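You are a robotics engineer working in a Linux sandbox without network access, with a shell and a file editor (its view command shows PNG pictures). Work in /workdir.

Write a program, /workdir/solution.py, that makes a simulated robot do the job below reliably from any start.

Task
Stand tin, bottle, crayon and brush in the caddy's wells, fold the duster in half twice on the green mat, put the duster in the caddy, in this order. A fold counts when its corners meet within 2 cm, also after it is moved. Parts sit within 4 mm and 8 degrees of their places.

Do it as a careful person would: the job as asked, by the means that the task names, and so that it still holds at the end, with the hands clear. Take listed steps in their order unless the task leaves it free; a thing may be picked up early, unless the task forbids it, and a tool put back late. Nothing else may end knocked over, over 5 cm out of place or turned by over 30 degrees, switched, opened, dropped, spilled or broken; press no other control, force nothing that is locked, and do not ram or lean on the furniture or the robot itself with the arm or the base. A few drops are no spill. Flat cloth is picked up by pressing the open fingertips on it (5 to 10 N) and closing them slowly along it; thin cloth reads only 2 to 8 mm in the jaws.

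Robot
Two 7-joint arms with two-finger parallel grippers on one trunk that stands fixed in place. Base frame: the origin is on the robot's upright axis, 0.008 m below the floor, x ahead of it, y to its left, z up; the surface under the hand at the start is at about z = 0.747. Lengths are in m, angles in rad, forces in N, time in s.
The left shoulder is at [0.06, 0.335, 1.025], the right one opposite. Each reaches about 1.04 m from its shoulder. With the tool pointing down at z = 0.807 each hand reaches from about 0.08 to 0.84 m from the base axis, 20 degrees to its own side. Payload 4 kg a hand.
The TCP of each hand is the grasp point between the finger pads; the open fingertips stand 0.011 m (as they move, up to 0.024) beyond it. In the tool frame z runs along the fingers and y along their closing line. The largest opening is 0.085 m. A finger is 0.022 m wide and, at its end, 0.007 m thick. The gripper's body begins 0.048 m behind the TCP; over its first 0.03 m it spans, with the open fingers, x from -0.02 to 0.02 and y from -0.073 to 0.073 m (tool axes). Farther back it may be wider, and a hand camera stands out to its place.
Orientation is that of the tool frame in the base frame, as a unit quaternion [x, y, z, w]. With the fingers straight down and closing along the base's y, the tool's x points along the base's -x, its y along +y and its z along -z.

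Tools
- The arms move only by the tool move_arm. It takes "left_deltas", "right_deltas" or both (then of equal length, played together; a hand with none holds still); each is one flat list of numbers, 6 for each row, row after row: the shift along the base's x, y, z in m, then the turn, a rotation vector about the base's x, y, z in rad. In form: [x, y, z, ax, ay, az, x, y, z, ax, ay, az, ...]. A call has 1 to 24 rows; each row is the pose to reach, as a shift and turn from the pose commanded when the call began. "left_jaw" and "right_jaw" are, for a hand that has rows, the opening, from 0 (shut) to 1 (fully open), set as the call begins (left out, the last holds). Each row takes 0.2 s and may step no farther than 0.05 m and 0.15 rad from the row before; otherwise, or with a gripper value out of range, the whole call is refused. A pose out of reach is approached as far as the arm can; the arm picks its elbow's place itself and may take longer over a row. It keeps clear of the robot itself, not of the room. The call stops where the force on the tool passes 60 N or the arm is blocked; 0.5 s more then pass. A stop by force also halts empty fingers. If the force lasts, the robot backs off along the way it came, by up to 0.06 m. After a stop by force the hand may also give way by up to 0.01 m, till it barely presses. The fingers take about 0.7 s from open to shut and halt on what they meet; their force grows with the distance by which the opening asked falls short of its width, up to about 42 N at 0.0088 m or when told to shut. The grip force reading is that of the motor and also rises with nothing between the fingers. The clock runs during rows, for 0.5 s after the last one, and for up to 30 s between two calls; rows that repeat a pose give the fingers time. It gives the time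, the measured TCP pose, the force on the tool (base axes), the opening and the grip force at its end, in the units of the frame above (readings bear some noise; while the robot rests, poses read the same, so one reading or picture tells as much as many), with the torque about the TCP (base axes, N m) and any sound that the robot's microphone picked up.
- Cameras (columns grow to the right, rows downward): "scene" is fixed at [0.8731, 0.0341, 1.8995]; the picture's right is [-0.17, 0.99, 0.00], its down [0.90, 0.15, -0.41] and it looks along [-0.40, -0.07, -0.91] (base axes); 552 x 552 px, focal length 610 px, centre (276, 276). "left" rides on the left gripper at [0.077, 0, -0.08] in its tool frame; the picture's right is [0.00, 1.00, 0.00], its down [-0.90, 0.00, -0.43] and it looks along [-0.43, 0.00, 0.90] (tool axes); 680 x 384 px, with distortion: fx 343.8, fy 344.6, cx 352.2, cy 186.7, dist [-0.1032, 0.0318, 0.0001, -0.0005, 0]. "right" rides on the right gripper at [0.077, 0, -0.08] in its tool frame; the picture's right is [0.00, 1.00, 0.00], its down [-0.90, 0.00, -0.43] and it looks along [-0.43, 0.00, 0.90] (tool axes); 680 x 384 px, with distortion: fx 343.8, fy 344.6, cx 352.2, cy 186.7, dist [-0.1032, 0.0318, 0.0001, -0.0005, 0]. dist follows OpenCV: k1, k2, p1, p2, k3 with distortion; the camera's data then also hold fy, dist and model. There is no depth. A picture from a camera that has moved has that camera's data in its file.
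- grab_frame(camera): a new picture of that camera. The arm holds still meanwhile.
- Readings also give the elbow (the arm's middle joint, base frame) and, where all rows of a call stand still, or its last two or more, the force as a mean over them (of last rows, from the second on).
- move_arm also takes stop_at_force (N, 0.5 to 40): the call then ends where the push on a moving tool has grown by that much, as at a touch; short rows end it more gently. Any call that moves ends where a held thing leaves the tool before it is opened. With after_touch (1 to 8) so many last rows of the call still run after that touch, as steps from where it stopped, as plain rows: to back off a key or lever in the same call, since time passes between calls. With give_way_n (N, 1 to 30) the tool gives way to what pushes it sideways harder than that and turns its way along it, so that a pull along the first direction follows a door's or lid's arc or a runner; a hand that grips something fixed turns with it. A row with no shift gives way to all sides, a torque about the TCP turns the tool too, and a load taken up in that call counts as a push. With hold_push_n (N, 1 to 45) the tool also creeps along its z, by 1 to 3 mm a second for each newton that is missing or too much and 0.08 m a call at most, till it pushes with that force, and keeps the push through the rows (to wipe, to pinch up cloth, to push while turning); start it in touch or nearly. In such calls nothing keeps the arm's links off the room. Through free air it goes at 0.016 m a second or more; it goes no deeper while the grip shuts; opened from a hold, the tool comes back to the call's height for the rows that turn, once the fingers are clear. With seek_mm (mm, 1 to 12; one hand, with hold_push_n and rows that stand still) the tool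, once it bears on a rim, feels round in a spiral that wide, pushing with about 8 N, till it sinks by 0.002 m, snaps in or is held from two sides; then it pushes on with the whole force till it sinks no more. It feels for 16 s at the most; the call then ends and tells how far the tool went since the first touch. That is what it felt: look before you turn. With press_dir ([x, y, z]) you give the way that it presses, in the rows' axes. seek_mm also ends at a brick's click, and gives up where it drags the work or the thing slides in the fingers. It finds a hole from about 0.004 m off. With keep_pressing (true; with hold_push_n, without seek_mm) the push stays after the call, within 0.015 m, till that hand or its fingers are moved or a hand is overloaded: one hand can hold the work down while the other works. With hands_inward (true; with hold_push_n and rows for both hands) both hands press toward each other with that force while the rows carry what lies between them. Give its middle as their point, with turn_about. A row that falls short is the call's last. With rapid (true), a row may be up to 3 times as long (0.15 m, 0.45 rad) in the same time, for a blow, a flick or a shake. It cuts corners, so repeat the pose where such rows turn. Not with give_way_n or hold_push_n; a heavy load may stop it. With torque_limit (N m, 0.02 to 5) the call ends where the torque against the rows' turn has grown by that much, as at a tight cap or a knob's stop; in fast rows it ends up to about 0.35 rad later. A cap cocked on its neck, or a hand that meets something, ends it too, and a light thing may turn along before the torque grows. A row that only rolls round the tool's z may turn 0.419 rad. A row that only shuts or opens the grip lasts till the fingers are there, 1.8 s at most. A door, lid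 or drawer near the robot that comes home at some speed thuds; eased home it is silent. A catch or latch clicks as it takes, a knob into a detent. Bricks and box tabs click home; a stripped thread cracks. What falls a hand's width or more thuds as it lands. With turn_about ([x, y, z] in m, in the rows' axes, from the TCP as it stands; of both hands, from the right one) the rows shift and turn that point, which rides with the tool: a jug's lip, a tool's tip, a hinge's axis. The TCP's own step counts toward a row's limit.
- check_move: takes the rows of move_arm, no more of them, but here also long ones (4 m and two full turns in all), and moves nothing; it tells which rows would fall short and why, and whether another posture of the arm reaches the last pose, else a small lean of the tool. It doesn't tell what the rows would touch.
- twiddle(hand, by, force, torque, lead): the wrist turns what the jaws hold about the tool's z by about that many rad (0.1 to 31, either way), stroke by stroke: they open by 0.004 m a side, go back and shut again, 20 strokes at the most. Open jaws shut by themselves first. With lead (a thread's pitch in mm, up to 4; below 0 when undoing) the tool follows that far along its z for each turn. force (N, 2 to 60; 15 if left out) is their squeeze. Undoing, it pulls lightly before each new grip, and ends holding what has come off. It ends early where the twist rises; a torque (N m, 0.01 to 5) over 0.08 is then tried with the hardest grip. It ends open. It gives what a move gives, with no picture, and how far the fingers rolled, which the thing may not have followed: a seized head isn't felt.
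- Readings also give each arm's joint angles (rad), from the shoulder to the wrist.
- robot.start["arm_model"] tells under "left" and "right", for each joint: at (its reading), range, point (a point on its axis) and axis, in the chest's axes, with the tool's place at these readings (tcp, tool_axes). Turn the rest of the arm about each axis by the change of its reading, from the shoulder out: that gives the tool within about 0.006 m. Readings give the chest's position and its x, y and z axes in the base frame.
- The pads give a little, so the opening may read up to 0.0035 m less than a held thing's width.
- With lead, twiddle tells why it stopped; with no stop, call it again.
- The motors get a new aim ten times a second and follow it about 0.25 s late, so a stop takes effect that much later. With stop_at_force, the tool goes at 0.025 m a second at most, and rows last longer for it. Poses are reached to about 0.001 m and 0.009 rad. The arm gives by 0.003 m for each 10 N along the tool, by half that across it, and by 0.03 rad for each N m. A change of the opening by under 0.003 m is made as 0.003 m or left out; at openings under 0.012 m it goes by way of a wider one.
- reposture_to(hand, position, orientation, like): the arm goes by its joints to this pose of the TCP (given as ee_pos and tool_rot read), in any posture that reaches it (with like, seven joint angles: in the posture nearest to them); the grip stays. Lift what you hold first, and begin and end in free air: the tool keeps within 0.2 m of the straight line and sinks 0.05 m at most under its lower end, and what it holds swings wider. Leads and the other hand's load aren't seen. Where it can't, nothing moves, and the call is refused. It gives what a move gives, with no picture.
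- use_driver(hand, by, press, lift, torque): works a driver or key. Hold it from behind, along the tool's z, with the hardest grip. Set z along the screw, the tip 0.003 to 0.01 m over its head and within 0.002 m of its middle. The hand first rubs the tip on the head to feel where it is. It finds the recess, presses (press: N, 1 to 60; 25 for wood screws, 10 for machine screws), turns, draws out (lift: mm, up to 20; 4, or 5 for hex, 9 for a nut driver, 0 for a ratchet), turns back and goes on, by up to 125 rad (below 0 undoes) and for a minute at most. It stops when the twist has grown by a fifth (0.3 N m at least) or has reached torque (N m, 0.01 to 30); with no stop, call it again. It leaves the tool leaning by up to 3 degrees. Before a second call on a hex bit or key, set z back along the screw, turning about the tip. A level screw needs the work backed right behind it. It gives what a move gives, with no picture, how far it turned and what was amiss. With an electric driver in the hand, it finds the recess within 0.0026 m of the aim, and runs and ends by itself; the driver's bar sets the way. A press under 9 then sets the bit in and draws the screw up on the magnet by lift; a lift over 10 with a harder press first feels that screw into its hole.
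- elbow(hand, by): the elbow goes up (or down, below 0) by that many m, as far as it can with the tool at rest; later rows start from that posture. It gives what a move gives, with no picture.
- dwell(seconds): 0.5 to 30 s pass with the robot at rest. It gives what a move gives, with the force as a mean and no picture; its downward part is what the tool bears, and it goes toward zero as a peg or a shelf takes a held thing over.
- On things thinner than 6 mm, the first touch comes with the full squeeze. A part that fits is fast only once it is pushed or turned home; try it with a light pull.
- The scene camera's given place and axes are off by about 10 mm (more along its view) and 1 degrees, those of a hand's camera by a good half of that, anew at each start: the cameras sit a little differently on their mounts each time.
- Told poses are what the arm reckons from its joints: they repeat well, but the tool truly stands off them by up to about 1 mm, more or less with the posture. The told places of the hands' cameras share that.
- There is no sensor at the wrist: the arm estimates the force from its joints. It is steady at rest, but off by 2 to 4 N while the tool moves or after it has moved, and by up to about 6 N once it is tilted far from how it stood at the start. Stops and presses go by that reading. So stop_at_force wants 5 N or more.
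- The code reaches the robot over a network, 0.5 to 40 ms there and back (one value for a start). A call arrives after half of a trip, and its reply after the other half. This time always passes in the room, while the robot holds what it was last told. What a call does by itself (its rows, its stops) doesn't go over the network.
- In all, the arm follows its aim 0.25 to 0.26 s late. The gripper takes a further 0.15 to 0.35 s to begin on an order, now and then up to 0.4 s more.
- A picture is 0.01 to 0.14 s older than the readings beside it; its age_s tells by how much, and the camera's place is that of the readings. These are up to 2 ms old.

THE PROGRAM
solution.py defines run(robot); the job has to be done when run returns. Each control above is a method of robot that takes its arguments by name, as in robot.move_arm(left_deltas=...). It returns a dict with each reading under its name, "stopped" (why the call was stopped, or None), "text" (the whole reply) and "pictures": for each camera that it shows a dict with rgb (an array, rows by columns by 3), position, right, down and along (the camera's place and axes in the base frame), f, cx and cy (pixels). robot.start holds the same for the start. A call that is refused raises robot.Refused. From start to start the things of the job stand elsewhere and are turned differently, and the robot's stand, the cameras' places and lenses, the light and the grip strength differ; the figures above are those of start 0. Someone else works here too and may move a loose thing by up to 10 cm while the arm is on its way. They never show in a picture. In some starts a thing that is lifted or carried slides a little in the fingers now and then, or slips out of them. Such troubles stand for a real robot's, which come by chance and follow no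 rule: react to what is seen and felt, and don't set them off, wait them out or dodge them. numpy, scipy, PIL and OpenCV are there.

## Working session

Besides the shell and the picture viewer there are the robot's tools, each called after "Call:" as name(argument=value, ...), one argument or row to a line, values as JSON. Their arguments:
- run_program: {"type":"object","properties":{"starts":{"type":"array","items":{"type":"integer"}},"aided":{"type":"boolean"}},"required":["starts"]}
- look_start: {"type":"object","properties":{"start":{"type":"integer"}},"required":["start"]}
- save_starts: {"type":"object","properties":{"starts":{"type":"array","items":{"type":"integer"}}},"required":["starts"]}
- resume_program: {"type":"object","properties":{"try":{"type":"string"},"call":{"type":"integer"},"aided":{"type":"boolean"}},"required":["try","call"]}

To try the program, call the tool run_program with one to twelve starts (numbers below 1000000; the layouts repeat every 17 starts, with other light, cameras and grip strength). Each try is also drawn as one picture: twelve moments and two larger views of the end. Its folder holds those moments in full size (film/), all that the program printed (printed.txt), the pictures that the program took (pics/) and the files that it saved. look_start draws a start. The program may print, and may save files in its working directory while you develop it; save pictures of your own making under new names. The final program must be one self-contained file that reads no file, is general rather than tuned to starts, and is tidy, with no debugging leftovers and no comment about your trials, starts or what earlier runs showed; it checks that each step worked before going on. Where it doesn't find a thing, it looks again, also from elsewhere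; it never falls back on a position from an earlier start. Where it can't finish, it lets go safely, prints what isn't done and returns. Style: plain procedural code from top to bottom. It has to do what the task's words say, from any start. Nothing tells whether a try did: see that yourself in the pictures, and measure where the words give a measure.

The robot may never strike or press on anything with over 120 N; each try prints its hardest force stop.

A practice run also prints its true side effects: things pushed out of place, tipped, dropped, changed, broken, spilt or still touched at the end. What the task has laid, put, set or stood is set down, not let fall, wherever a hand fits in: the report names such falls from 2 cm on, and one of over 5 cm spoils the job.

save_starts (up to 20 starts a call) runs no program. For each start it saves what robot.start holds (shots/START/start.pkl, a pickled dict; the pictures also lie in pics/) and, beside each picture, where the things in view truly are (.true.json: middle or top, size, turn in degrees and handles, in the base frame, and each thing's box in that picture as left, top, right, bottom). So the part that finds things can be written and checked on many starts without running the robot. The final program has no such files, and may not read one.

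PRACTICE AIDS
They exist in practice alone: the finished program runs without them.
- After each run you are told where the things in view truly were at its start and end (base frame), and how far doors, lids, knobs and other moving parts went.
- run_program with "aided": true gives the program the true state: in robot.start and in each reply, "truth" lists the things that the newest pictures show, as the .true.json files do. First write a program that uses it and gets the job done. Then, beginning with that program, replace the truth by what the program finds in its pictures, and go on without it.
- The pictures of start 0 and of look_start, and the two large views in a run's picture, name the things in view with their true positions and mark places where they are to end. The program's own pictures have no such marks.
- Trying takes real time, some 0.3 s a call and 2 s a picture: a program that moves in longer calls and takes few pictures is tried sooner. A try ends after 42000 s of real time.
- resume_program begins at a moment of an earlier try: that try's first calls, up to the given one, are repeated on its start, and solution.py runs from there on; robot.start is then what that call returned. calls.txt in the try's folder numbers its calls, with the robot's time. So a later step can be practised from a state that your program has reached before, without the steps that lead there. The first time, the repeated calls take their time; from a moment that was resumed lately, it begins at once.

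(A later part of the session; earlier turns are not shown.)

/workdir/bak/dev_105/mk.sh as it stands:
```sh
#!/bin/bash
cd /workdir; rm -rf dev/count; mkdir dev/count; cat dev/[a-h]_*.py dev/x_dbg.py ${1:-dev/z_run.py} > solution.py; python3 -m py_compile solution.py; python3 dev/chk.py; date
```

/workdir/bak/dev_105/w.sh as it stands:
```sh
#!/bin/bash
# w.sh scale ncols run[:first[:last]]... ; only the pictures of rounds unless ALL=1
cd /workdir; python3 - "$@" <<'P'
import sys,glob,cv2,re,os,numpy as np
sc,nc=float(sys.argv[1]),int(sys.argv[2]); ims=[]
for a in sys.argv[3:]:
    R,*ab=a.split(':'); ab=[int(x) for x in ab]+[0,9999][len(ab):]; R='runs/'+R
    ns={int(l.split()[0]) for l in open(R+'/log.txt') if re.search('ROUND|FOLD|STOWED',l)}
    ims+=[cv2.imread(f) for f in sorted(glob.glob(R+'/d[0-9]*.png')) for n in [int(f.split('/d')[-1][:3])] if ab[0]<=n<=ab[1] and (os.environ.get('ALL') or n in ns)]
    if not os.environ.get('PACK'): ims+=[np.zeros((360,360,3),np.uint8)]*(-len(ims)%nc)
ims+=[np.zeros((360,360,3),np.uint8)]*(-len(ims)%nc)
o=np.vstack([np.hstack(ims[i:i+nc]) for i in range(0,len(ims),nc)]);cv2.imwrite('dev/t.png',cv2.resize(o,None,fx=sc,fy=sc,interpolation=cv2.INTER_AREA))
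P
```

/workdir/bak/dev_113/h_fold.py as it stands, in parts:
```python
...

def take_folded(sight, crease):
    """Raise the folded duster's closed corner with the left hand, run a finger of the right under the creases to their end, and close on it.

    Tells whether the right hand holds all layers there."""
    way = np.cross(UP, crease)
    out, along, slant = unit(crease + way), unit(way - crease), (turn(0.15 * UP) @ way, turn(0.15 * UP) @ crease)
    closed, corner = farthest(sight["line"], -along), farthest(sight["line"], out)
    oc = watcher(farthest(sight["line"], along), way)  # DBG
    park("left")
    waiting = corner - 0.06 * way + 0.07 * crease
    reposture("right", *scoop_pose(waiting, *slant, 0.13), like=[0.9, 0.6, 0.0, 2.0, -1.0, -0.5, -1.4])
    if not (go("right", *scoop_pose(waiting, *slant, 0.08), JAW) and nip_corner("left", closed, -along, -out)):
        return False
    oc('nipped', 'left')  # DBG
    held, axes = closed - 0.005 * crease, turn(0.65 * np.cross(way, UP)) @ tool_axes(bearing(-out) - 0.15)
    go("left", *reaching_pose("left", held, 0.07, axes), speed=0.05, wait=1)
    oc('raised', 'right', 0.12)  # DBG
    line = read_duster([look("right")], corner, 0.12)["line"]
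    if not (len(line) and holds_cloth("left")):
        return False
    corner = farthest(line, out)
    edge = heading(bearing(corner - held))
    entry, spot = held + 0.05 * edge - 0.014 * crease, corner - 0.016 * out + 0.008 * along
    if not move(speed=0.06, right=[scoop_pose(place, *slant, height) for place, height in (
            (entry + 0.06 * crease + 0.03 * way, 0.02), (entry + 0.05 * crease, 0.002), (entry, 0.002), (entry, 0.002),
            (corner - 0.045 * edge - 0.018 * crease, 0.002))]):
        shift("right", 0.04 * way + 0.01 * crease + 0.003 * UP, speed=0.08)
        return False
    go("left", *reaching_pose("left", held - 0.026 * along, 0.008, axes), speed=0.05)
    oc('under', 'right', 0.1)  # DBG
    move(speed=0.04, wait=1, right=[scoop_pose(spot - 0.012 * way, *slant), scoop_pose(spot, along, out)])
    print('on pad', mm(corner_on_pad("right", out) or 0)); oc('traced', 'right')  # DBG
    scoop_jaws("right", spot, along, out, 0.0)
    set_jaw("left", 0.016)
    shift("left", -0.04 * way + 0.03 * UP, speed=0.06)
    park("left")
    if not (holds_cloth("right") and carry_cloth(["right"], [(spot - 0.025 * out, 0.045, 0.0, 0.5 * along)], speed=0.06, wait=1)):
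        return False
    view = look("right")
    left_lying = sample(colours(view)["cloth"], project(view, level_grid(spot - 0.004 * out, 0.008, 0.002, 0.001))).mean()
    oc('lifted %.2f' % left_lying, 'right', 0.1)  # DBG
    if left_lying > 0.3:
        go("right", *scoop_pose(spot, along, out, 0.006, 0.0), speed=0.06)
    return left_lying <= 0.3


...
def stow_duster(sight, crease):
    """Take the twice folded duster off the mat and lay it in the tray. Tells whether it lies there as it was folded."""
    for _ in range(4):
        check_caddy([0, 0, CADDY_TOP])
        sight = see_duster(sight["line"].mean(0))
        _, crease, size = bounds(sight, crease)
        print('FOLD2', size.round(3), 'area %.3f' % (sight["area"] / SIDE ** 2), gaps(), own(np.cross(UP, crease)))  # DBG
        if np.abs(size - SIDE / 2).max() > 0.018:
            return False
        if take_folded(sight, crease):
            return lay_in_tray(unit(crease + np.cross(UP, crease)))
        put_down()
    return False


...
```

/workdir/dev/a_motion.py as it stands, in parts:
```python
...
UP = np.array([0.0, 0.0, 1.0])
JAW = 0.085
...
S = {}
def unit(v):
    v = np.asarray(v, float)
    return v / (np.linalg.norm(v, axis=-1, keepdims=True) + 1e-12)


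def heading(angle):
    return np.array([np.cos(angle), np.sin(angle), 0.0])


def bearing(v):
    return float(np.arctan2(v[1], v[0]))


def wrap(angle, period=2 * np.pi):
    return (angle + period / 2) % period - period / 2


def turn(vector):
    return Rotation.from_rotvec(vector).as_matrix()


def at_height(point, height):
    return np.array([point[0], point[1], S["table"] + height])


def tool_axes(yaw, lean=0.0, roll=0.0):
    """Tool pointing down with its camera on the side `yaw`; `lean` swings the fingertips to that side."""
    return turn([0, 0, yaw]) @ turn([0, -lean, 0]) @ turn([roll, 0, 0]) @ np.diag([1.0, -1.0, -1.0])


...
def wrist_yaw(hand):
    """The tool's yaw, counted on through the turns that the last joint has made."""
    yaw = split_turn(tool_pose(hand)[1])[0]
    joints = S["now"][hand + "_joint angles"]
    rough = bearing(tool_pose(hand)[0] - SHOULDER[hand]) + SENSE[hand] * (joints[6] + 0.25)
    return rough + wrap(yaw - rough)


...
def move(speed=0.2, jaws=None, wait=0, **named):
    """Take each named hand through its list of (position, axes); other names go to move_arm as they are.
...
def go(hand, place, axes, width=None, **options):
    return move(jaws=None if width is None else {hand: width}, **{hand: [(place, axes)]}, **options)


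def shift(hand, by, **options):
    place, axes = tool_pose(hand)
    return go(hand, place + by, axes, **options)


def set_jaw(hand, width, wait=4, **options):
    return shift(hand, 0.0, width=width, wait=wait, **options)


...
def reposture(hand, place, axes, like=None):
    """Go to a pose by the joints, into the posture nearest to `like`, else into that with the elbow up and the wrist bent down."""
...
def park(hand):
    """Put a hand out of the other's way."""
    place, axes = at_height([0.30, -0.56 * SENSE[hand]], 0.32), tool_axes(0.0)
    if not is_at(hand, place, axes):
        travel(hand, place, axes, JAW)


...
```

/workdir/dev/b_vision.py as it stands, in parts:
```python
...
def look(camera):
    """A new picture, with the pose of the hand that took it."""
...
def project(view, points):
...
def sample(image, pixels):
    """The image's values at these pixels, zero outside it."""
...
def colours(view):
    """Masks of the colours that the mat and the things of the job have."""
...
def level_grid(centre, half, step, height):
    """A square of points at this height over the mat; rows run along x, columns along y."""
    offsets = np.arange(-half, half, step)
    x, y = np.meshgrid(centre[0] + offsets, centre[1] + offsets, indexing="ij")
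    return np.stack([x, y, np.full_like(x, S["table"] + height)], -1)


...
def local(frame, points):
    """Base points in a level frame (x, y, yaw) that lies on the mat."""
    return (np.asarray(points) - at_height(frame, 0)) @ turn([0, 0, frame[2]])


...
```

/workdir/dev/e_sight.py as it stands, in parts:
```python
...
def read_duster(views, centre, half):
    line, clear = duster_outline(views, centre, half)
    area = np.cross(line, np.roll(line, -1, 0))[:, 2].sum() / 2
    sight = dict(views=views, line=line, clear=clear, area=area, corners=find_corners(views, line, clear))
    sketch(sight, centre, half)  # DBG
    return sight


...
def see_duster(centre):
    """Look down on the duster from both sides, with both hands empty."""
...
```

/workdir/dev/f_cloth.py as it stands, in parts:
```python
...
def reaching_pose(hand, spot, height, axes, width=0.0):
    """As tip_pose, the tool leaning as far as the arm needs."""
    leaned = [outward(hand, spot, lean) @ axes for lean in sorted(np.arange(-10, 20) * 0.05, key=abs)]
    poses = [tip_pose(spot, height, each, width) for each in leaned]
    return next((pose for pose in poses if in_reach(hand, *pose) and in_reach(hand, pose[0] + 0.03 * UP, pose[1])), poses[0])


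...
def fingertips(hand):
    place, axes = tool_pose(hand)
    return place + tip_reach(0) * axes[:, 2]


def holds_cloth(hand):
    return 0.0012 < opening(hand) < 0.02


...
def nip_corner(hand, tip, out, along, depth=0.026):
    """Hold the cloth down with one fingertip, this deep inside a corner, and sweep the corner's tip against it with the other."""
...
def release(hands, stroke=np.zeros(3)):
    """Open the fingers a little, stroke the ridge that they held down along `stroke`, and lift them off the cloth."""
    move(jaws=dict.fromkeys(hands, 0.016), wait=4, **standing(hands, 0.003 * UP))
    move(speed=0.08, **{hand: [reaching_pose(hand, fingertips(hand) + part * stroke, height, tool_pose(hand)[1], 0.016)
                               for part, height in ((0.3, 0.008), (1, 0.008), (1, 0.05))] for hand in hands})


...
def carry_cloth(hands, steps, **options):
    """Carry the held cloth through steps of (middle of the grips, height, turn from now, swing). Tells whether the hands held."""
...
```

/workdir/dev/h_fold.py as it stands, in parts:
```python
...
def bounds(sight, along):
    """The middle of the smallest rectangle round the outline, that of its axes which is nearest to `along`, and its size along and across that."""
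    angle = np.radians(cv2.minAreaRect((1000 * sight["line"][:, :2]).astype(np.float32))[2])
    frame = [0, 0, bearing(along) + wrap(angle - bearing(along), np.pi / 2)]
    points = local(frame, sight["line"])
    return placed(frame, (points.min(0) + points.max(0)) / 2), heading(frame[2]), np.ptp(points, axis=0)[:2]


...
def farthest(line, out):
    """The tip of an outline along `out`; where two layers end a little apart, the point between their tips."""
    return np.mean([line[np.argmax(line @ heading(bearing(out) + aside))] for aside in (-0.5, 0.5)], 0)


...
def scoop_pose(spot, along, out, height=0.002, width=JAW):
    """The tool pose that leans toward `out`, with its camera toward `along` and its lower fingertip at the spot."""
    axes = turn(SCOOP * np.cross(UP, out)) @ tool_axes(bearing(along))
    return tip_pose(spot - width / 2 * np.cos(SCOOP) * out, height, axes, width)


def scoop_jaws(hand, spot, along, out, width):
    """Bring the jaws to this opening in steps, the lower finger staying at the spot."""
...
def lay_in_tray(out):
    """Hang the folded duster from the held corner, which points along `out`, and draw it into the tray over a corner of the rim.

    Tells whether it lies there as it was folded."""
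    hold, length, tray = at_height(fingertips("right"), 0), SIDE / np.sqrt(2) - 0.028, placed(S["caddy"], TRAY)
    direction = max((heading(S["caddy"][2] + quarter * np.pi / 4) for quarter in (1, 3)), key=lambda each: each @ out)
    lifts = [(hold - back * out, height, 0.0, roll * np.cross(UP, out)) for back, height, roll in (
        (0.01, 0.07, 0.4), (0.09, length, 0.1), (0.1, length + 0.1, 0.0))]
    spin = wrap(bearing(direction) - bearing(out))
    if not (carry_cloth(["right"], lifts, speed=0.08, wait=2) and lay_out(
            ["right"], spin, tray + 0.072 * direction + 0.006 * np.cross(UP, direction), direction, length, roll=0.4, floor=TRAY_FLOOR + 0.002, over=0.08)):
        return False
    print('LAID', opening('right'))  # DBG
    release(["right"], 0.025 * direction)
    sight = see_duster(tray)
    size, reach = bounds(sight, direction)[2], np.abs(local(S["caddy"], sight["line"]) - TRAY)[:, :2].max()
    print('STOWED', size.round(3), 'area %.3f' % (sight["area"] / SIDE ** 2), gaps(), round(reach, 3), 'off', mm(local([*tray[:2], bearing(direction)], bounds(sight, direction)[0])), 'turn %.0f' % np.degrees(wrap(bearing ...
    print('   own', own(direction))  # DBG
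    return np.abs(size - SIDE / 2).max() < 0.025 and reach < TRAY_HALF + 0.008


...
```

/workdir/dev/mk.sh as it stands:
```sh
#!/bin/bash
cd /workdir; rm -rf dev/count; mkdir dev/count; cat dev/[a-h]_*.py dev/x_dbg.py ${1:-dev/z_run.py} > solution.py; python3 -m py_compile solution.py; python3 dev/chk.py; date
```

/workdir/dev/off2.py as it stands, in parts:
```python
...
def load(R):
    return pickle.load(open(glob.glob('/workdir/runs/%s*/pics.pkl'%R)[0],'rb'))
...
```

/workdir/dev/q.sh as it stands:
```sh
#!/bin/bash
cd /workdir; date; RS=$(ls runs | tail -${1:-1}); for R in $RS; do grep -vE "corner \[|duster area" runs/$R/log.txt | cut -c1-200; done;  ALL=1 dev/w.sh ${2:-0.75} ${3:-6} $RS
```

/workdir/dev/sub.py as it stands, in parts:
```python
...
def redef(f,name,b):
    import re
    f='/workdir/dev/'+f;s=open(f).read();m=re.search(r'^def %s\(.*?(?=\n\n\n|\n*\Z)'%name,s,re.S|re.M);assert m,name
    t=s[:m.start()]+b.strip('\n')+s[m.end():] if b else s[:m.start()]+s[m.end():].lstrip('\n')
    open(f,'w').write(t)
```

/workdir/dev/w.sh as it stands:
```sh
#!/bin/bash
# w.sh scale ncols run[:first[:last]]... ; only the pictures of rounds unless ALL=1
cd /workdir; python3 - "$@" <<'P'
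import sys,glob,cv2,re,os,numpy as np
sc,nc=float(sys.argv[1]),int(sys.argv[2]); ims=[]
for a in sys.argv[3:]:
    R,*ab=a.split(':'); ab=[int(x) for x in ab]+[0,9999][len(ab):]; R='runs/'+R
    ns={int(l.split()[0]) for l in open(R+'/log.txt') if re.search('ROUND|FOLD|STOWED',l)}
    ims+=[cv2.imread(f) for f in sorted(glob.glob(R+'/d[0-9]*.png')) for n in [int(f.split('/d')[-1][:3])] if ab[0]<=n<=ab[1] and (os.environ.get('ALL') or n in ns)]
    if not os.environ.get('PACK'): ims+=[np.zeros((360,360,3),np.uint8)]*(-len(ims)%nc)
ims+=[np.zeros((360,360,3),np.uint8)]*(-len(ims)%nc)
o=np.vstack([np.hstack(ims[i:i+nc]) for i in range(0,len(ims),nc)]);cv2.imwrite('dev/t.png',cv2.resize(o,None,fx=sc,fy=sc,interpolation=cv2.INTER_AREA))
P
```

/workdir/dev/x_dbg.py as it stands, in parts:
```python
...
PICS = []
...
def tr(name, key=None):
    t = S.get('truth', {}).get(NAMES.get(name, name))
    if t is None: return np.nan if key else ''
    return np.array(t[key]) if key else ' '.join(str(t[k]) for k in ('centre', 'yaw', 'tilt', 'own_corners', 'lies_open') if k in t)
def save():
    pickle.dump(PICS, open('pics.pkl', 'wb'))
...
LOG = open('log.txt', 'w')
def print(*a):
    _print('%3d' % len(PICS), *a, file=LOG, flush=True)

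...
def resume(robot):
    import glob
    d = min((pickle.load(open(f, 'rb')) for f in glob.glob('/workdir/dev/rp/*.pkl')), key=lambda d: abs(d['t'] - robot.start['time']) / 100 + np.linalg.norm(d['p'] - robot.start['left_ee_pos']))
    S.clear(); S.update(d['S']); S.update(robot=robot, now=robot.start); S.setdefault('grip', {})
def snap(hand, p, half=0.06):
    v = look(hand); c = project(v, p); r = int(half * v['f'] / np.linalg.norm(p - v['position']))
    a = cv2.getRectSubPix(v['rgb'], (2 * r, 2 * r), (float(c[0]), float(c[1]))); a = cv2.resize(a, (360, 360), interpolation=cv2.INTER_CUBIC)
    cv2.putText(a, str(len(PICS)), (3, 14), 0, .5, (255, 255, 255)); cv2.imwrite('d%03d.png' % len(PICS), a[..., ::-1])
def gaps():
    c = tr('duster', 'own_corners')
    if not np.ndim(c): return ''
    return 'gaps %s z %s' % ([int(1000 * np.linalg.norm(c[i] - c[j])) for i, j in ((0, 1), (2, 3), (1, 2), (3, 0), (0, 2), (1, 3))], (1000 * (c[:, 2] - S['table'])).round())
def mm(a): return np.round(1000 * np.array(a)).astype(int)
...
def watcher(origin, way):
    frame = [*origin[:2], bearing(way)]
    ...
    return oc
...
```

```bash
cd /workdir; sed -n '/^def run/,$p' runs/084_start2/solution.py | head -24 | cut -c1-200; for n in 083 084 085 086; do grep -vE "corner \[|duster area|peek" runs/${n}_start2/log.txt | cut -c1-160; echo; done; ALL=1 dev/w.sh 0.6 8 085_start2 086_start2
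```

```text
def run(robot):
    resume(robot)
    try:
        centre = at_height(S["work"], 0)
        sight = see_duster(centre)
        middle, crease, size = bounds(sight, -heading(bearing(centre + [0.2, 0, 0])))
        way = np.cross(UP, crease)
        frame = [*farthest(sight["line"], unit(way - crease))[:2], bearing(way)]
        def oc(tag, half=0.07, hand='right'):
            snap(hand, fingertips(hand), half)
            print('  ', tag, mm(local(frame, tr('duster', 'own_corners'))).tolist(), opening('right'), gaps())
        print('   start', mm(local(frame, tr('duster', 'own_corners'))).tolist())
        narrow, run_ = [(0.055, 0.0), (0.045, 0.08), (0.05, 0.125)][turn_number()]
        out = unit(crease + way); along = np.cross(UP, out)
        tip = farthest(sight["line"], out)
        spot = tip - 0.028 * out
        axes = tool_axes(bearing(-out), -0.3)
        travel_both({"left": tip_pose(spot, 0.11, axes, JAW), "right": scoop_pose(tip + 0.1 * out, along, out, 0.11, 0.05)}, JAW)
        go("left", *tip_pose(spot, 0.025, axes, JAW)); go("left", *tip_pose(spot, 0.003, axes, JAW), speed=0.05)
        move(wait=5, **PRESS, **standing(["left"]))
        for step in np.linspace(JAW, narrow, 6)[1:]:
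            place = tip_pose(spot, 0, axes, step)[0]
            go("left", np.r_[place[:2], tool_pose("left")[0][2]], axes, step, wait=1, **PRESS)
        oc('arched', hand='left')
  2    start [[0, -2, 7], [-6, -3, 8], [2, 0, 1], [1, 3, 1]]
  3    pinched [[-5, 1, 5], [-10, 1, 8], [3, 2, 2], [-4, 4, 2]] 0.0057 gaps [5, 7, 13, 4, 7, 8] z [5. 8. 2. 2.]
  3   !short [0.524 0.107 0.765] 500.4 right [0.5235, 0.102, 0.7611] F [-1.1, 0.0, 1.3] w 0.0051 gf 18.1 q [1.0, 1.6, -0.0, 0.0, 0.5, 1.9, -0.7] ['right hand ou
  3   !short [0.525 0.101 0.769] 501.2 right [0.5236, 0.1012, 0.7626] F [-1.2, 0.0, 1.0] w 0.0051 gf 17.9 q [1.0, 1.6, -0.0, 0.0, 0.5, 1.9, -0.7] ['right hand o
  3   !short [0.525 0.101 0.769] 503.6 right [0.5221, 0.1004, 0.764] F [-1.0, 0.0, 2.7] w 0.0159 gf 0.1 q [1.0, 1.6, -0.0, 0.0, 0.5, 1.9, -0.7] ['right hand out
  3   !short [0.526 0.097 0.773] 504.3 right [0.5223, 0.1, 0.764] F [-1.1, 1.5, 3.6] w 0.0165 gf 0.0 q [1.0, 1.6, -0.0, 0.0, 0.5, 1.9, -0.6] ['right hand out of
  3   !short [0.526 0.097 0.773] 506.6 right [0.5228, 0.099, 0.7643] F [-1.5, -0.1, 3.8] w 0.0288 gf 0.0 q [1.0, 1.6, 0.0, 0.0, 0.5, 1.9, -0.7] ['right hand out
  4    opened [[-2, 2, 5], [-8, 2, 8], [6, 2, 2], [-2, 4, 2]] 0.0288 gaps [6, 8, 15, 3, 8, 9] z [5. 8. 2. 2.]
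  4   !short [0.528 0.087 0.771] 507.4 right [0.5223, 0.0976, 0.7659] F [-1.2, 0.4, 3.1] w 0.0285 gf 0.1 q [1.0, 1.6, 0.0, 0.0, 0.5, 1.9, -0.6] ['right hand out
  5    deeper [[-2, 2, 5], [-8, 2, 8], [6, 2, 2], [-2, 4, 2]] 0.0285 gaps [6, 8, 15, 3, 8, 9] z [5. 8. 2. 2.]
  5   !short [0.527 0.092 0.768] 514.1 right [0.5223, 0.0958, 0.7642] F [-0.4, -0.2, 1.5] w 0.0144 gf 0.3 q [1.0, 1.6, 0.0, 0.0, 0.5, 1.9, -0.7] ['right hand ou
  5   !short [0.526 0.097 0.763] 517.0 right [0.5219, 0.0959, 0.7644] F [-0.6, -0.9, 2.1] w 0.006 gf 11.8 q [1.0, 1.6, 0.0, 0.0, 0.5, 2.0, -0.6] ['right hand ou
  6    closed [[2, 2, 5], [-4, 2, 8], [11, 4, 2], [2, 5, 2]] 0.006 gaps [6, 9, 16, 4, 10, 9] z [5. 8. 2. 2.]
  8 STOWED gaps [7, 16, 25, 13, 24, 11] z [ 7. 12.  9.  7.] [[7, -7, 7], [9, -2, 12], [-16, 3, 9], [1, 5, 7]]

  2    start [[0, -2, 7], [-6, -3, 8], [2, 0, 1], [1, 3, 1]]
  3    arched [[0, -1, 6], [-6, -2, 9], [3, -2, 1], [2, 0, 1]] 0.0849 gaps [7, 1, 12, 5, 5, 11] z [6. 9. 1. 1.]
  4    before [[0, -1, 5], [-7, -1, 9], [3, -2, 1], [2, 0, 1]] 0.0501 gaps [8, 1, 12, 4, 5, 12] z [5. 9. 1. 1.]
  5    under [[-7, 10, 6], [-14, 9, 9], [-4, 8, 1], [-5, 9, 1]] 0.0495 gaps [7, 1, 12, 5, 5, 12] z [6. 9. 1. 1.]
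  5   !short [0.537 0.03  0.839] 502.1 left [0.5257, 0.0178, 0.8367] F [1.8, 0.1, 0.3] w 0.0852 gf 0.1 q [0.5, 0.8, 0.2, 1.4, -0.5, 1.1, -1.1] 
  6    closed [[-6, 11, 5], [-13, 10, 9], [-4, 9, 1], [-5, 10, 1]] 0.0021 gaps [7, 1, 12, 4, 5, 11] z [5. 9. 1. 1.]
  7    laid [[304, -11, 8], [300, -12, 9], [302, -13, 6], [305, -12, 7]] 0.0021 gaps [4, 3, 3, 1, 3, 5] z [8. 9. 6. 7.]
  9 STOWED gaps [4, 2, 4, 1, 2, 5] z [8. 9. 6. 7.] [[0, 2, 8], [-2, -2, 9], [0, -1, 6], [1, 1, 7]]

  2    start [[0, -2, 7], [-6, -3, 8], [2, 0, 1], [1, 3, 1]]
  3    arched [[0, 0, 5], [-7, 0, 9], [4, -3, 1], [2, 0, 1]] 0.0849 gaps [8, 2, 13, 4, 6, 12] z [5. 9. 1. 1.]
  4    before [[0, 0, 5], [-7, 0, 9], [4, -3, 1], [2, 0, 1]] 0.0501 gaps [8, 2, 13, 4, 6, 12] z [5. 9. 1. 1.]
  5    under [[-6, 10, 5], [-13, 9, 9], [-2, 8, 1], [-4, 9, 1]] 0.0495 gaps [8, 2, 13, 4, 5, 12] z [5. 9. 1. 1.]
  5   !short [0.537 0.03  0.841] 502.0 left [0.5277, 0.0193, 0.8391] F [0.2, -1.8, 1.9] w 0.0852 gf 0.0 q [0.5, 0.8, 0.2, 1.4, -0.5, 1.1, -1.1] 
  6    closed [[-14, 25, 5], [-21, 24, 9], [-10, 22, 1], [-12, 24, 1]] 0.0015 gaps [8, 2, 13, 4, 6, 12] z [5. 9. 1. 1.]
  7    laid [[151, -110, 6], [225, -108, 6], [60, -3, 1], [63, -4, 1]] 0.0015 gaps [74, 3, 195, 137, 140, 192] z [6. 6. 1. 1.]
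  9 STOWED gaps [74, 3, 195, 137, 140, 192] z [6. 6. 1. 1.] [[29, -52, 6], [103, -46, 6], [-67, 50, 1], [-64, 49, 1]]

  2 STOWED gaps [6, 3, 11, 7, 6, 11] z [7. 8. 1. 1.] [0.162 0.158]
  3    half [[0, -2, 6], [-6, -3, 8], [2, 1, 1], [0, 3, 1]] 0.0273
  4    shut [[2, -5, 6], [-4, -6, 8], [2, 0, 1], [2, -1, 2]] 0.0027
  4 laid 0.0027
  6 STOWED gaps [5, 13, 21, 18, 19, 20] z [10. 15.  1.  2.] [0.164 0.157]
  7    half [[-9, -11, 10], [-10, -9, 16], [3, 2, 1], [4, -14, 2]] 0.0273
  8    shut [[-10, -13, 13], [-6, -17, 20], [2, 1, 2], [4, -15, 2]] 0.0039
  8 laid 0.0036
 10 STOWED gaps [21, 25, 30, 12, 20, 31] z [11. 20.  1.  1.] [0.165 0.159]
```

View /workdir/dev/t.png

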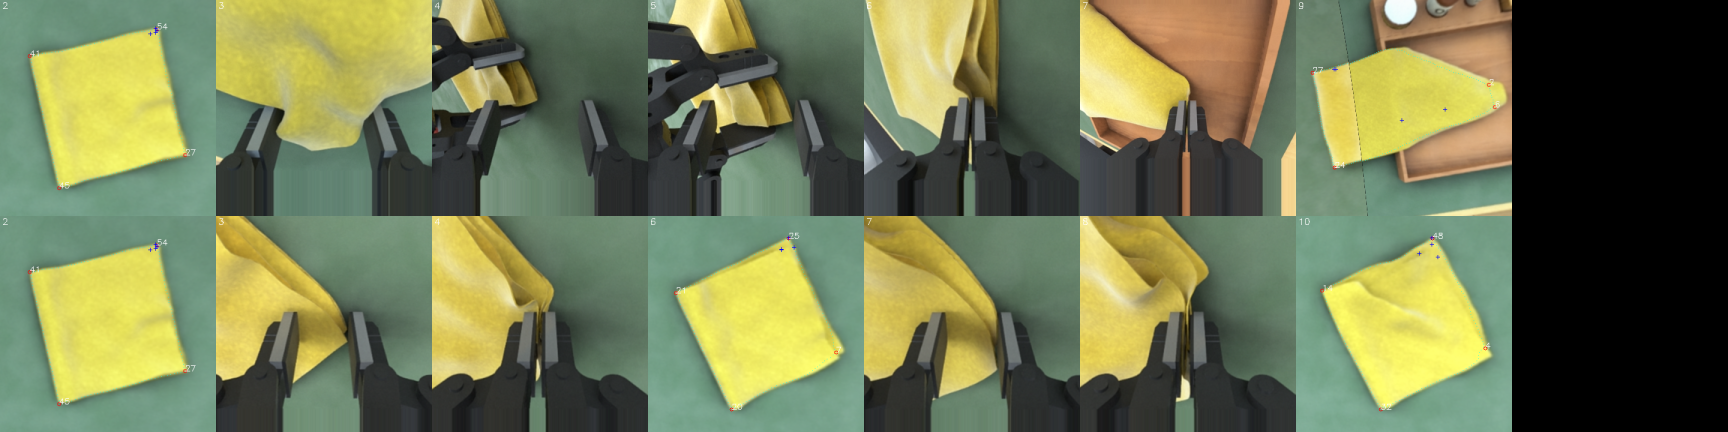

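```bash
cd /workdir; cp dev/h_fold.py bak/h_fold_loose.py; cp bak/dev_113/h_fold.py dev/h_fold.py; cat > /tmp/p.py <<'E'
import sys; sys.path.insert(0,'/workdir/dev'); from sub import *
redef('h_fold.py','take_folded','''def take_folded(sight, crease):
    """Raise the folded duster's closed corner with the left hand, run a finger of the right under the creases to their middle, and close on it.

    Tells whether the right hand holds all layers there."""
    way = np.cross(UP, crease)
    out, slant = unit(crease - way), (turn(0.15 * UP) @ way, turn(0.15 * UP) @ crease)
    closed, corner = farthest(sight["line"], out), farthest(sight["line"], crease + way)
    oc = S['oc'] = watcher(farthest(sight["line"], -out), way)  # DBG
    park("left")
    waiting = corner - 0.06 * way + 0.07 * crease
    reposture("right", *scoop_pose(waiting, *slant, 0.13), like=[0.9, 0.6, 0.0, 2.0, -1.0, -0.5, -1.4])
    if not (go("right", *scoop_pose(waiting, *slant, 0.08), JAW) and nip_corner("left", closed, out, np.cross(out, UP))):
        return False
    held, axes = closed - 0.005 * crease, turn(0.65 * np.cross(way, UP)) @ tool_axes(bearing(out) - np.pi / 2 - 0.15)
    go("left", *reaching_pose("left", held, 0.07, axes), speed=0.05, wait=1)
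    line = read_duster([look("right")], corner, 0.12)["line"]
    if not (len(line) and holds_cloth("left")):
        return False
    corner = farthest(line, crease + way)
    edge = heading(bearing(corner - held))
    entry, spot = held + 0.05 * edge - 0.014 * crease, corner - 0.068 * edge - 0.02 * crease
    if not move(speed=0.06, right=[scoop_pose(place, *slant, height) for place, height in (
            (entry + 0.06 * crease + 0.03 * way, 0.02), (entry + 0.05 * crease, 0.002), (entry, 0.002), (entry, 0.002))] + [scoop_pose(spot, way, crease)]):
        shift("right", 0.04 * way + 0.01 * crease + 0.003 * UP, speed=0.08)
        return False
    oc('entered %s' % mm([(spot - held) @ way, (corner - held) @ way, (corner - held) @ crease]), 'right', 0.1)  # DBG
    go("left", *reaching_pose("left", held + 0.026 * out, 0.008, axes), speed=0.05)
    oc('under', 'right', 0.1)  # DBG
    scoop_jaws("right", spot, way, crease, 0.0)
    set_jaw("left", 0.016)
    shift("left", -0.04 * way + 0.03 * UP, speed=0.06)
    park("left")
    if not (holds_cloth("right") and carry_cloth(["right"], [(spot - 0.025 * crease, 0.045, 0.0, 0.5 * way)], speed=0.06, wait=1)):
        return False
    view = look("right")
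    left_lying = sample(colours(view)["cloth"], project(view, level_grid(spot - 0.004 * crease, 0.008, 0.002, 0.001))).mean()
    oc('lifted %.2f' % left_lying, 'right', 0.1)  # DBG
    if left_lying > 0.3:
        go("right", *scoop_pose(spot, way, crease, 0.006, 0.0), speed=0.06)
    return left_lying <= 0.3
''')
sub('h_fold.py','SIDE / np.sqrt(2) - 0.028, placed','SIDE / 2 - 0.02, placed')
sub('h_fold.py','quarter * np.pi / 4) for quarter in (1, 3))','half * np.pi) for half in (0, 1))')
sub('h_fold.py','tray + 0.072 * direction + 0.006 * np.cross(UP, direction)','tray + 0.055 * direction')
sub('h_fold.py','lay_in_tray(unit(crease + np.cross(UP, crease)))','lay_in_tray(crease)')
E
python3 /tmp/p.py; cat > dev/y18.py <<'E'


def run(robot):
    resume(robot)
    try:
        out = heading(wrist_yaw("right") - np.pi / 2); along = np.cross(UP, out)
        spot = at_height(fingertips("right"), 0) + 0.03 * out
        go("right", *scoop_pose(spot, along, out, 0.006, 0.0), speed=0.06)
        release(["right"], 0.025 * out)
        crease = unit(out - along)
        sight = see_duster(spot - 0.09 * out)
        _, crease, size = bounds(sight, crease)
        print('FOLD2', size.round(3), gaps())
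        ok = take_folded(sight, crease)
        real = carry_cloth
        def eye(target):
            d = unit((target - [0.3, 0.5, 0]) * [1, 1, 0])
            axes = tool_axes(bearing(d), 1.45)
            place = target - 0.3 * d + 0.13 * UP - axes @ [0.077, 0, -0.08]
            place[2] = max(place[2], S['table'] + 0.13)
            go('left', place, axes, JAW, speed=0.24)
        def watch(hands, steps, **o):
            for g in ([steps] if len(steps) <= 5 else [steps[:4], steps[4:5], steps[5:6], steps[6:]]):
                ok = real(hands, g, **o)
                r = fingertips('right'); mid = r - 0.08 * UP; mid[2] = max(mid[2], S['table'] + 0.04)
                if len(steps) <= 5: eye(mid); snap('right', r, 0.07)
                snap('left', mid, 0.13)
                print('stage', mm(r[2] - S['table']), mm(local([*r[:2], wrist_yaw("right") - np.pi / 2], tr('duster', 'own_corners'))).tolist())
            return ok
        globals()['carry_cloth'] = watch
        if ok: print(lay_in_tray(crease))
    except Exception:
        import traceback; traceback.print_exc(file=LOG)
    save()
E
dev/mk.sh dev/y18.py
```

```text
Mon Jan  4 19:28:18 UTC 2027
```

Call:
resume_program(
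  try="113_start159",
  call=439,
  aided=true,
)

```text
start 159: the program ran to its end; ended at 833 s after 45 calls; force stops 0; side effects: care cloth is still touched; picture: runs/120_start159/film.png
truly, at the start (base frame, m): caddy middle [0.56, -0.394, 0.757], turned -94.0 degrees; wax tin middle [0.687, -0.182, 0.759], turned 175.0 degrees; oil bottle middle [0.567, -0.223, 0.784], turned -139.0 degrees; filler crayon middle [0.671, -0.087, 0.777], turned -92.0 degrees; buffing brush middle [0.472, -0.118, 0.761], turned -67.0 degrees; duster middle [0.602, 0.101, 0.765], its own corners [[0.708, 0.139, 0.747], [0.63, 0.099, 0.745], [0.484, 0.029, 0.745], [0.631, 0.167, 0.745]], 24% lying open; green mat top [0.725, -0.088, 0.744], turned 87.0 degrees; caddy top [0.527, -0.392, 0.749], turned 86.0 degrees; drawer pull middle [0.436, -0.62, 0.765], turned -93.0 degrees; short divider middle [0.637, -0.599, 0.76], turned -93.0 degrees; long divider middle [0.51, -0.649, 0.76], turned -93.0 degrees; short divider middle [0.635, -0.641, 0.76], turned -93.0 degrees; drawer pull middle [0.433, -0.68, 0.765], turned -93.0 degrees; drawer side middle [0.633, -0.684, 0.772], turned -93.0 degrees; drawer side middle [0.631, -0.729, 0.772], turned -93.0 degrees
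truly, at the end (base frame, m): caddy middle [0.56, -0.394, 0.757], turned -94.0 degrees; wax tin middle [0.679, -0.322, 0.771], turned 159.0 degrees; oil bottle middle [0.675, -0.384, 0.796], turned -111.0 degrees; filler crayon middle [0.672, -0.435, 0.789], turned -168.0 degrees; buffing brush middle [0.668, -0.492, 0.773], turned 176.0 degrees; duster middle [0.558, 0.107, 0.751], its own corners [[0.645, 0.05, 0.752], [0.643, 0.051, 0.745], [0.642, 0.046, 0.75], [0.636, 0.048, 0.749]], 24% lying open; green mat top [0.725, -0.088, 0.744], turned 87.0 degrees; caddy top [0.527, -0.392, 0.749], turned 86.0 degrees; scrap tray middle [0.532, 0.412, 0.755], turned -93.0 degrees
```

```bash
cd /workdir; dev/q.sh
```

```text
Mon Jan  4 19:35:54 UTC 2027
  2 FOLD2 [0.159 0.16 ] gaps [9, 8, 7, 10, 3, 10] z [9. 1. 6. 5.]
  2   !reposture 785.0 right [0.4731, 0.0433, 0.9159] F [0.2, 0.4, -3.1] w 0.0852 gf 0.2 q [1.2, 0.5, 0.3, 2.1, -1.6, -0.3, -0.6] 
  4    entered [ 52 118  27] [[-41, -20, 9], [-43, -20, 1], [-38, -21, 7], [-39, -29, 6]] [0.0033, 0.0852]
  5    under [[-41, -20, 8], [-43, -20, 1], [-38, -21, 7], [-39, -28, 5]] [0.0033, 0.0852]
  7    lifted 0.56 [[-42, -18, 9], [-43, -21, 1], [-37, -22, 6], [-41, -28, 6]] [0.0852, 0.0024]
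```

View /workdir/dev/t.png

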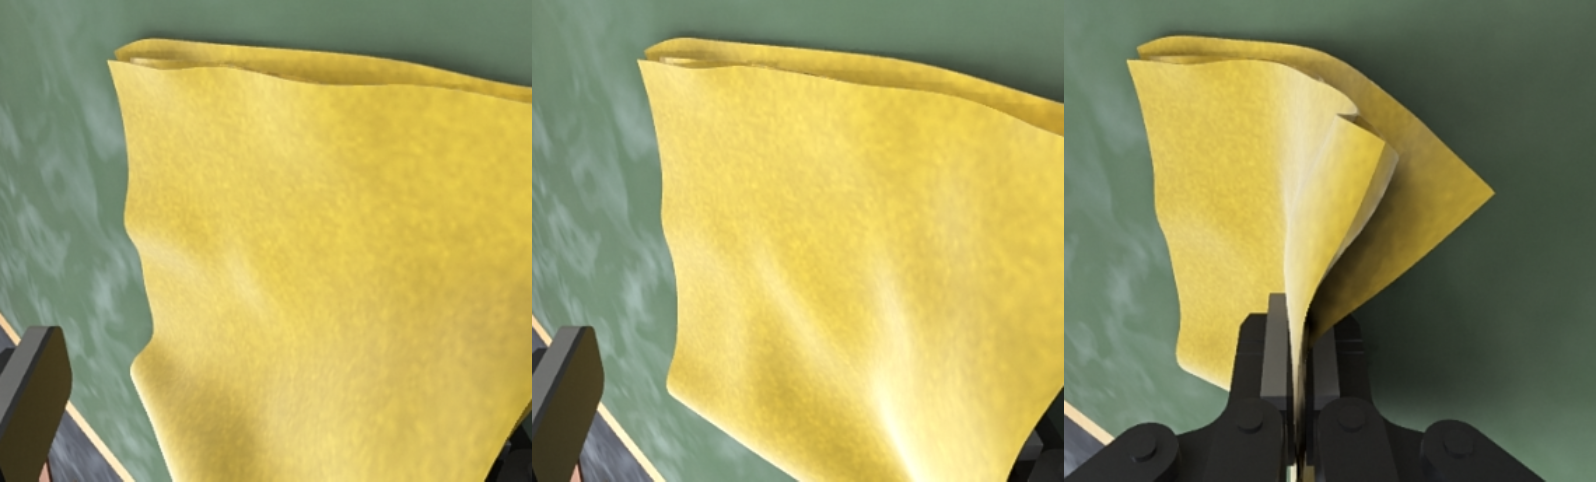

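```bash
cd /workdir; python3 - <<'E'
import pickle,cv2,numpy as np
P=pickle.load(open('runs/120_start159/pics.pkl','rb'))
cv2.imwrite('dev/t.png',np.hstack([cv2.resize(P[i]['rgb'][40:384,180:560,::-1],None,fx=1.4,fy=1.4) for i in (3,4,6)]))
E
```

```text
(no output)
```

View /workdir/dev/t.png

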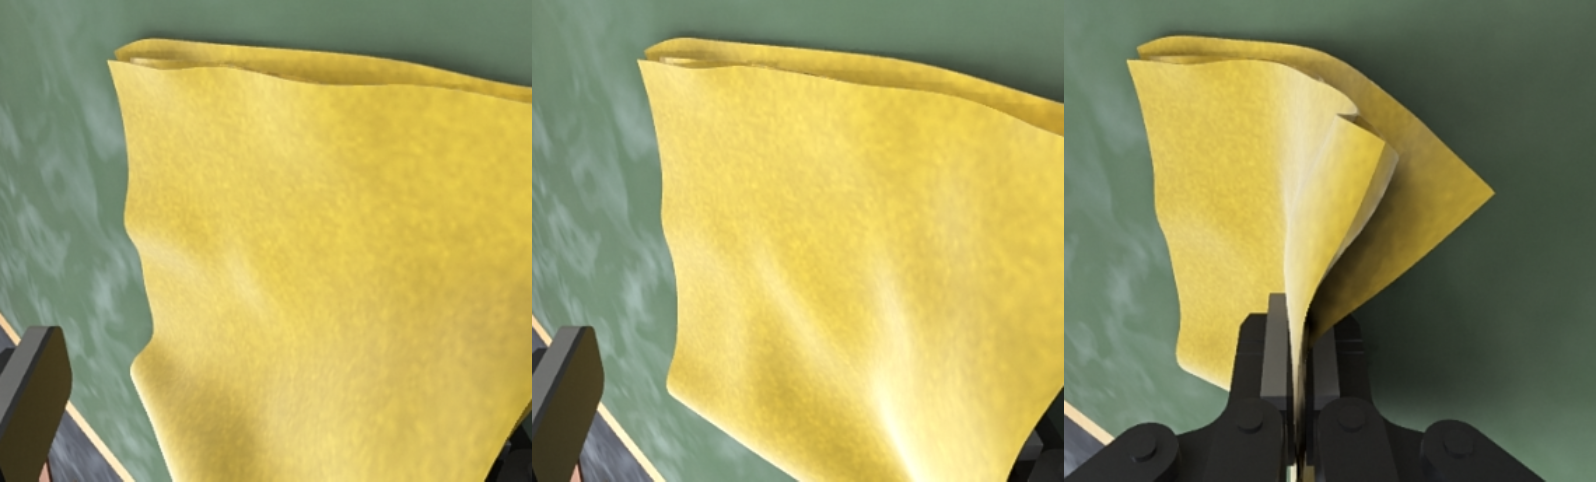

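```bash
cd /workdir; sed -i 's/left_lying > 0.3/left_lying > 1.3/; s/left_lying <= 0.3/left_lying <= 1.3/' dev/h_fold.py; dev/mk.sh dev/y18.py
```

```text
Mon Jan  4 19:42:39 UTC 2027
```

Call:
resume_program(
  try="113_start159",
  call=439,
  aided=true,
)

```text
start 159: the program ran to its end; ended at 891 s after 71 calls; force stops 0; side effects: none; picture: runs/121_start159/film.png
truly, at the start (base frame, m): caddy middle [0.56, -0.394, 0.757], turned -94.0 degrees; wax tin middle [0.687, -0.182, 0.759], turned 175.0 degrees; oil bottle middle [0.567, -0.223, 0.784], turned -139.0 degrees; filler crayon middle [0.671, -0.087, 0.777], turned -92.0 degrees; buffing brush middle [0.472, -0.118, 0.761], turned -67.0 degrees; duster middle [0.602, 0.101, 0.765], its own corners [[0.708, 0.139, 0.747], [0.63, 0.099, 0.745], [0.484, 0.029, 0.745], [0.631, 0.167, 0.745]], 24% lying open; green mat top [0.725, -0.088, 0.744], turned 87.0 degrees; caddy top [0.527, -0.392, 0.749], turned 86.0 degrees; drawer pull middle [0.436, -0.62, 0.765], turned -93.0 degrees; short divider middle [0.637, -0.599, 0.76], turned -93.0 degrees; long divider middle [0.51, -0.649, 0.76], turned -93.0 degrees; short divider middle [0.635, -0.641, 0.76], turned -93.0 degrees; drawer pull middle [0.433, -0.68, 0.765], turned -93.0 degrees; drawer side middle [0.633, -0.684, 0.772], turned -93.0 degrees; drawer side middle [0.631, -0.729, 0.772], turned -93.0 degrees
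truly, at the end (base frame, m): caddy middle [0.56, -0.394, 0.757], turned -94.0 degrees; wax tin middle [0.679, -0.322, 0.771], turned 159.0 degrees; oil bottle middle [0.675, -0.384, 0.796], turned -111.0 degrees; filler crayon middle [0.672, -0.435, 0.789], turned -168.0 degrees; buffing brush middle [0.668, -0.492, 0.773], turned 176.0 degrees; duster middle [0.529, -0.414, 0.753], its own corners [[0.444, -0.367, 0.75], [0.451, -0.343, 0.754], [0.439, -0.354, 0.75], [0.443, -0.368, 0.75]], 27% lying open; green mat top [0.725, -0.088, 0.744], turned 87.0 degrees; caddy top [0.527, -0.392, 0.749], turned 86.0 degrees; drawer pull middle [0.436, -0.62, 0.765], turned -93.0 degrees; long divider middle [0.51, -0.649, 0.76], turned -93.0 degrees; short divider middle [0.637, -0.599, 0.76], turned -93.0 degrees; short divider middle [0.635, -0.641, 0.76], turned -93.0 degrees; drawer pull middle [0.433, -0.68, 0.765], turned -93.0 degrees; drawer side middle [0.633, -0.684, 0.772], turned -93.0 degrees; drawer side middle [0.631, -0.729, 0.772], turned -93.0 degrees
```

```bash
cd /workdir; dev/q.sh
```

```text
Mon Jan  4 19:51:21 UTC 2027
  2 FOLD2 [0.16 0.16] gaps [9, 7, 7, 10, 4, 10] z [9. 1. 6. 5.]
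  2   !reposture 785.3 right [0.473, 0.0437, 0.9152] F [1.8, 0.1, -1.6] w 0.0852 gf 0.1 q [1.2, 0.5, 0.3, 2.1, -1.6, -0.3, -0.6] 
  4    entered [ 46 112  27] [[-51, -20, 9], [-56, -22, 1], [-50, -23, 7], [-51, -30, 6]] [0.0039, 0.0852]
  5    under [[-52, -19, 9], [-56, -21, 1], [-50, -22, 6], [-51, -29, 6]] [0.0039, 0.0852]
  7    lifted 0.03 [[-54, -16, 9], [-57, -20, 1], [-51, -21, 6], [-53, -27, 6]] [0.0852, 0.0024]
  9 stage 241 [[-10, 30, 113], [16, 21, 112], [-4, 35, 111], [-5, 33, 121]]
 11 stage 249 [[0, 53, 126], [27, 42, 127], [8, 54, 126], [6, 52, 135]]
 12 stage 135 [[-3, 59, 21], [23, 51, 16], [8, 54, 12], [-4, 58, 27]]
 13 stage 124 [[16, 45, 6], [64, 28, 24], [59, 29, 25], [15, 47, 9]]
 14 stage 78 [[72, 37, 6], [99, 20, 8], [92, 36, 6], [70, 40, 6]]
 15 stage 22 [[106, 37, 6], [126, 20, 9], [120, 36, 6], [106, 38, 6]]
 15 LAID 0.0024
 15   !reposture 872.1 left [0.2997, 0.5596, 1.1039] F [-0.2, 0.4, 0.0] w 0.0852 gf 0.1 q [-1.0, 0.1, -0.2, 1.6, 0.0, 1.5, 0.8] 
 15   !reposture 884.9 right [0.5203, -0.5326, 1.1341] F [-0.5, 2.0, -1.5] w 0.0165 gf 0.0 q [-0.5, 0.5, -0.1, 1.0, 0.0, 1.7, -1.2] 
 17 STOWED [0.167 0.165] area 0.252 gaps [25, 14, 16, 1, 13, 26] z [ 6. 10.  6.  6.] 0.102 off [21  5  1] turn 14
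 17    own [[9, 0, 6], [-15, 6, 10], [-4, -6, 6], [10, -1, 6]]
 17 True
```

View /workdir/dev/t.png

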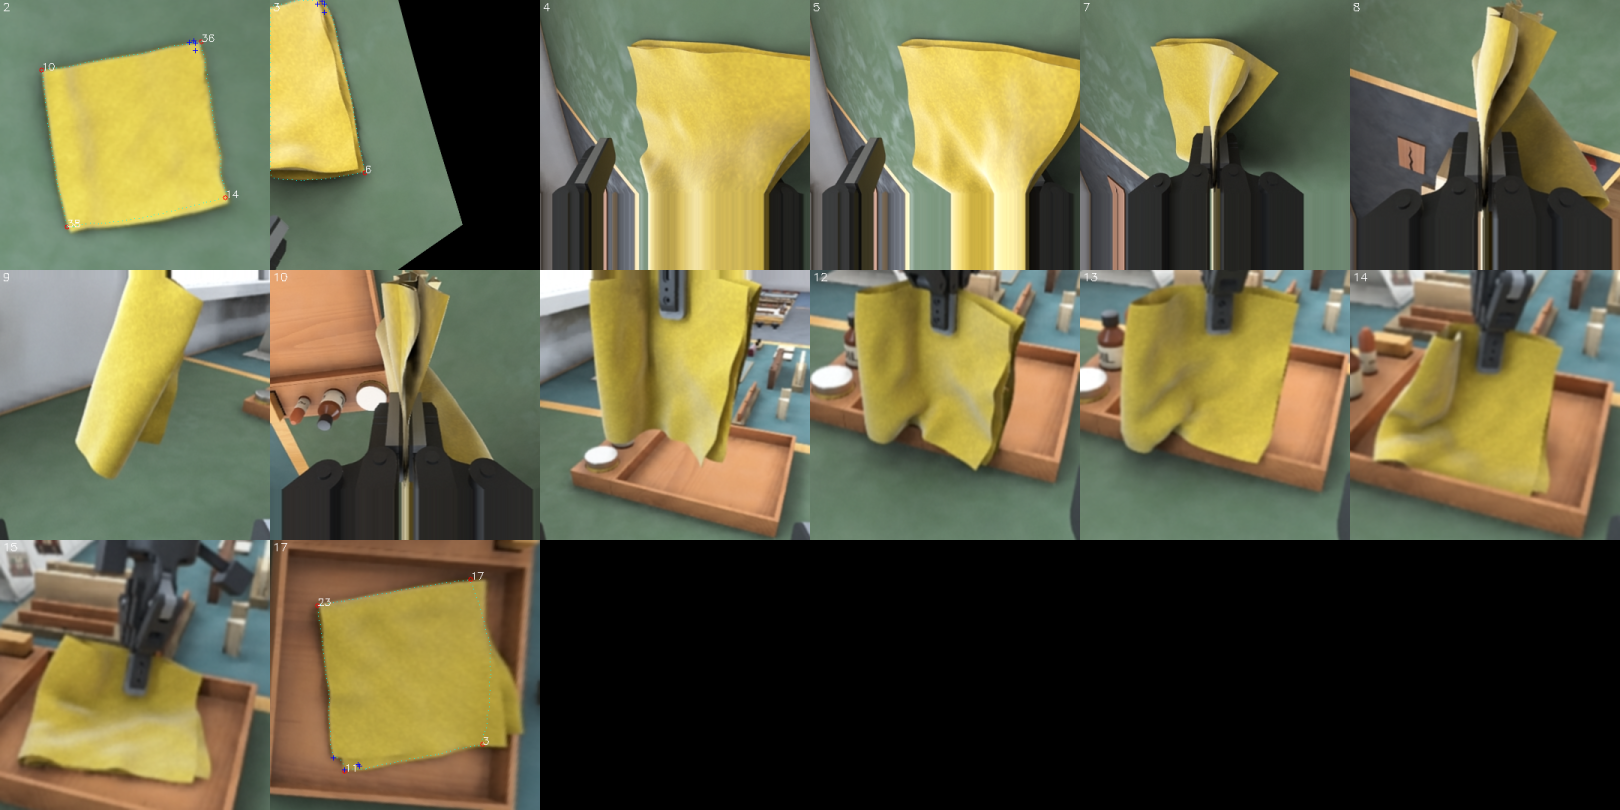

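```bash
cd /workdir; cp dev/h_fold.py bak/h_fold_mid.py; cp bak/dev_113/h_fold.py dev/h_fold.py; cat > /tmp/p.py <<'E'
import sys; sys.path.insert(0,'/workdir/dev'); from sub import *
sub('h_fold.py','direction = max((heading(S["caddy"][2] + quarter','direction = min((heading(S["caddy"][2] + quarter')
sub('h_fold.py','spin = wrap(bearing(direction) - bearing(out))','spin = wrap(bearing(-direction) - bearing(out))')
E
python3 /tmp/p.py; cat > dev/y16.py <<'E'


def run(robot):
    resume(robot)
    real = carry_cloth
    out = heading(wrist_yaw("right") - np.pi / 2)
    def watch(hands, steps, **o):
        for g in ([steps] if len(steps) <= 5 else [steps[:5], steps[5:6], steps[6:]]):
            ok = real(hands, g, **o)
            r = fingertips('right'); v = look('right')
            a = np.ascontiguousarray(v['rgb'][:360, 172:532]); c = tr('duster', 'own_corners')
            for q in project(v, c): cv2.drawMarker(a, (int(q[0]) - 172, int(q[1])), (0, 0, 255), cv2.MARKER_CROSS, 7)
            cv2.putText(a, str(len(PICS)), (3, 14), 0, .5, (255, 255, 255)); cv2.imwrite('d%03d.png' % len(PICS), a[..., ::-1])
            print('stage', mm(r[2] - S['table']), mm(local([*r[:2], wrist_yaw("right") - np.pi / 2], c)).tolist())
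        return ok
    globals()['carry_cloth'] = watch
    try:
        print(lay_in_tray(out))
    except Exception:
        import traceback; traceback.print_exc(file=LOG)
    save()
E
dev/mk.sh dev/y16.py
```

```text
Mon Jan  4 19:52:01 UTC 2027
```

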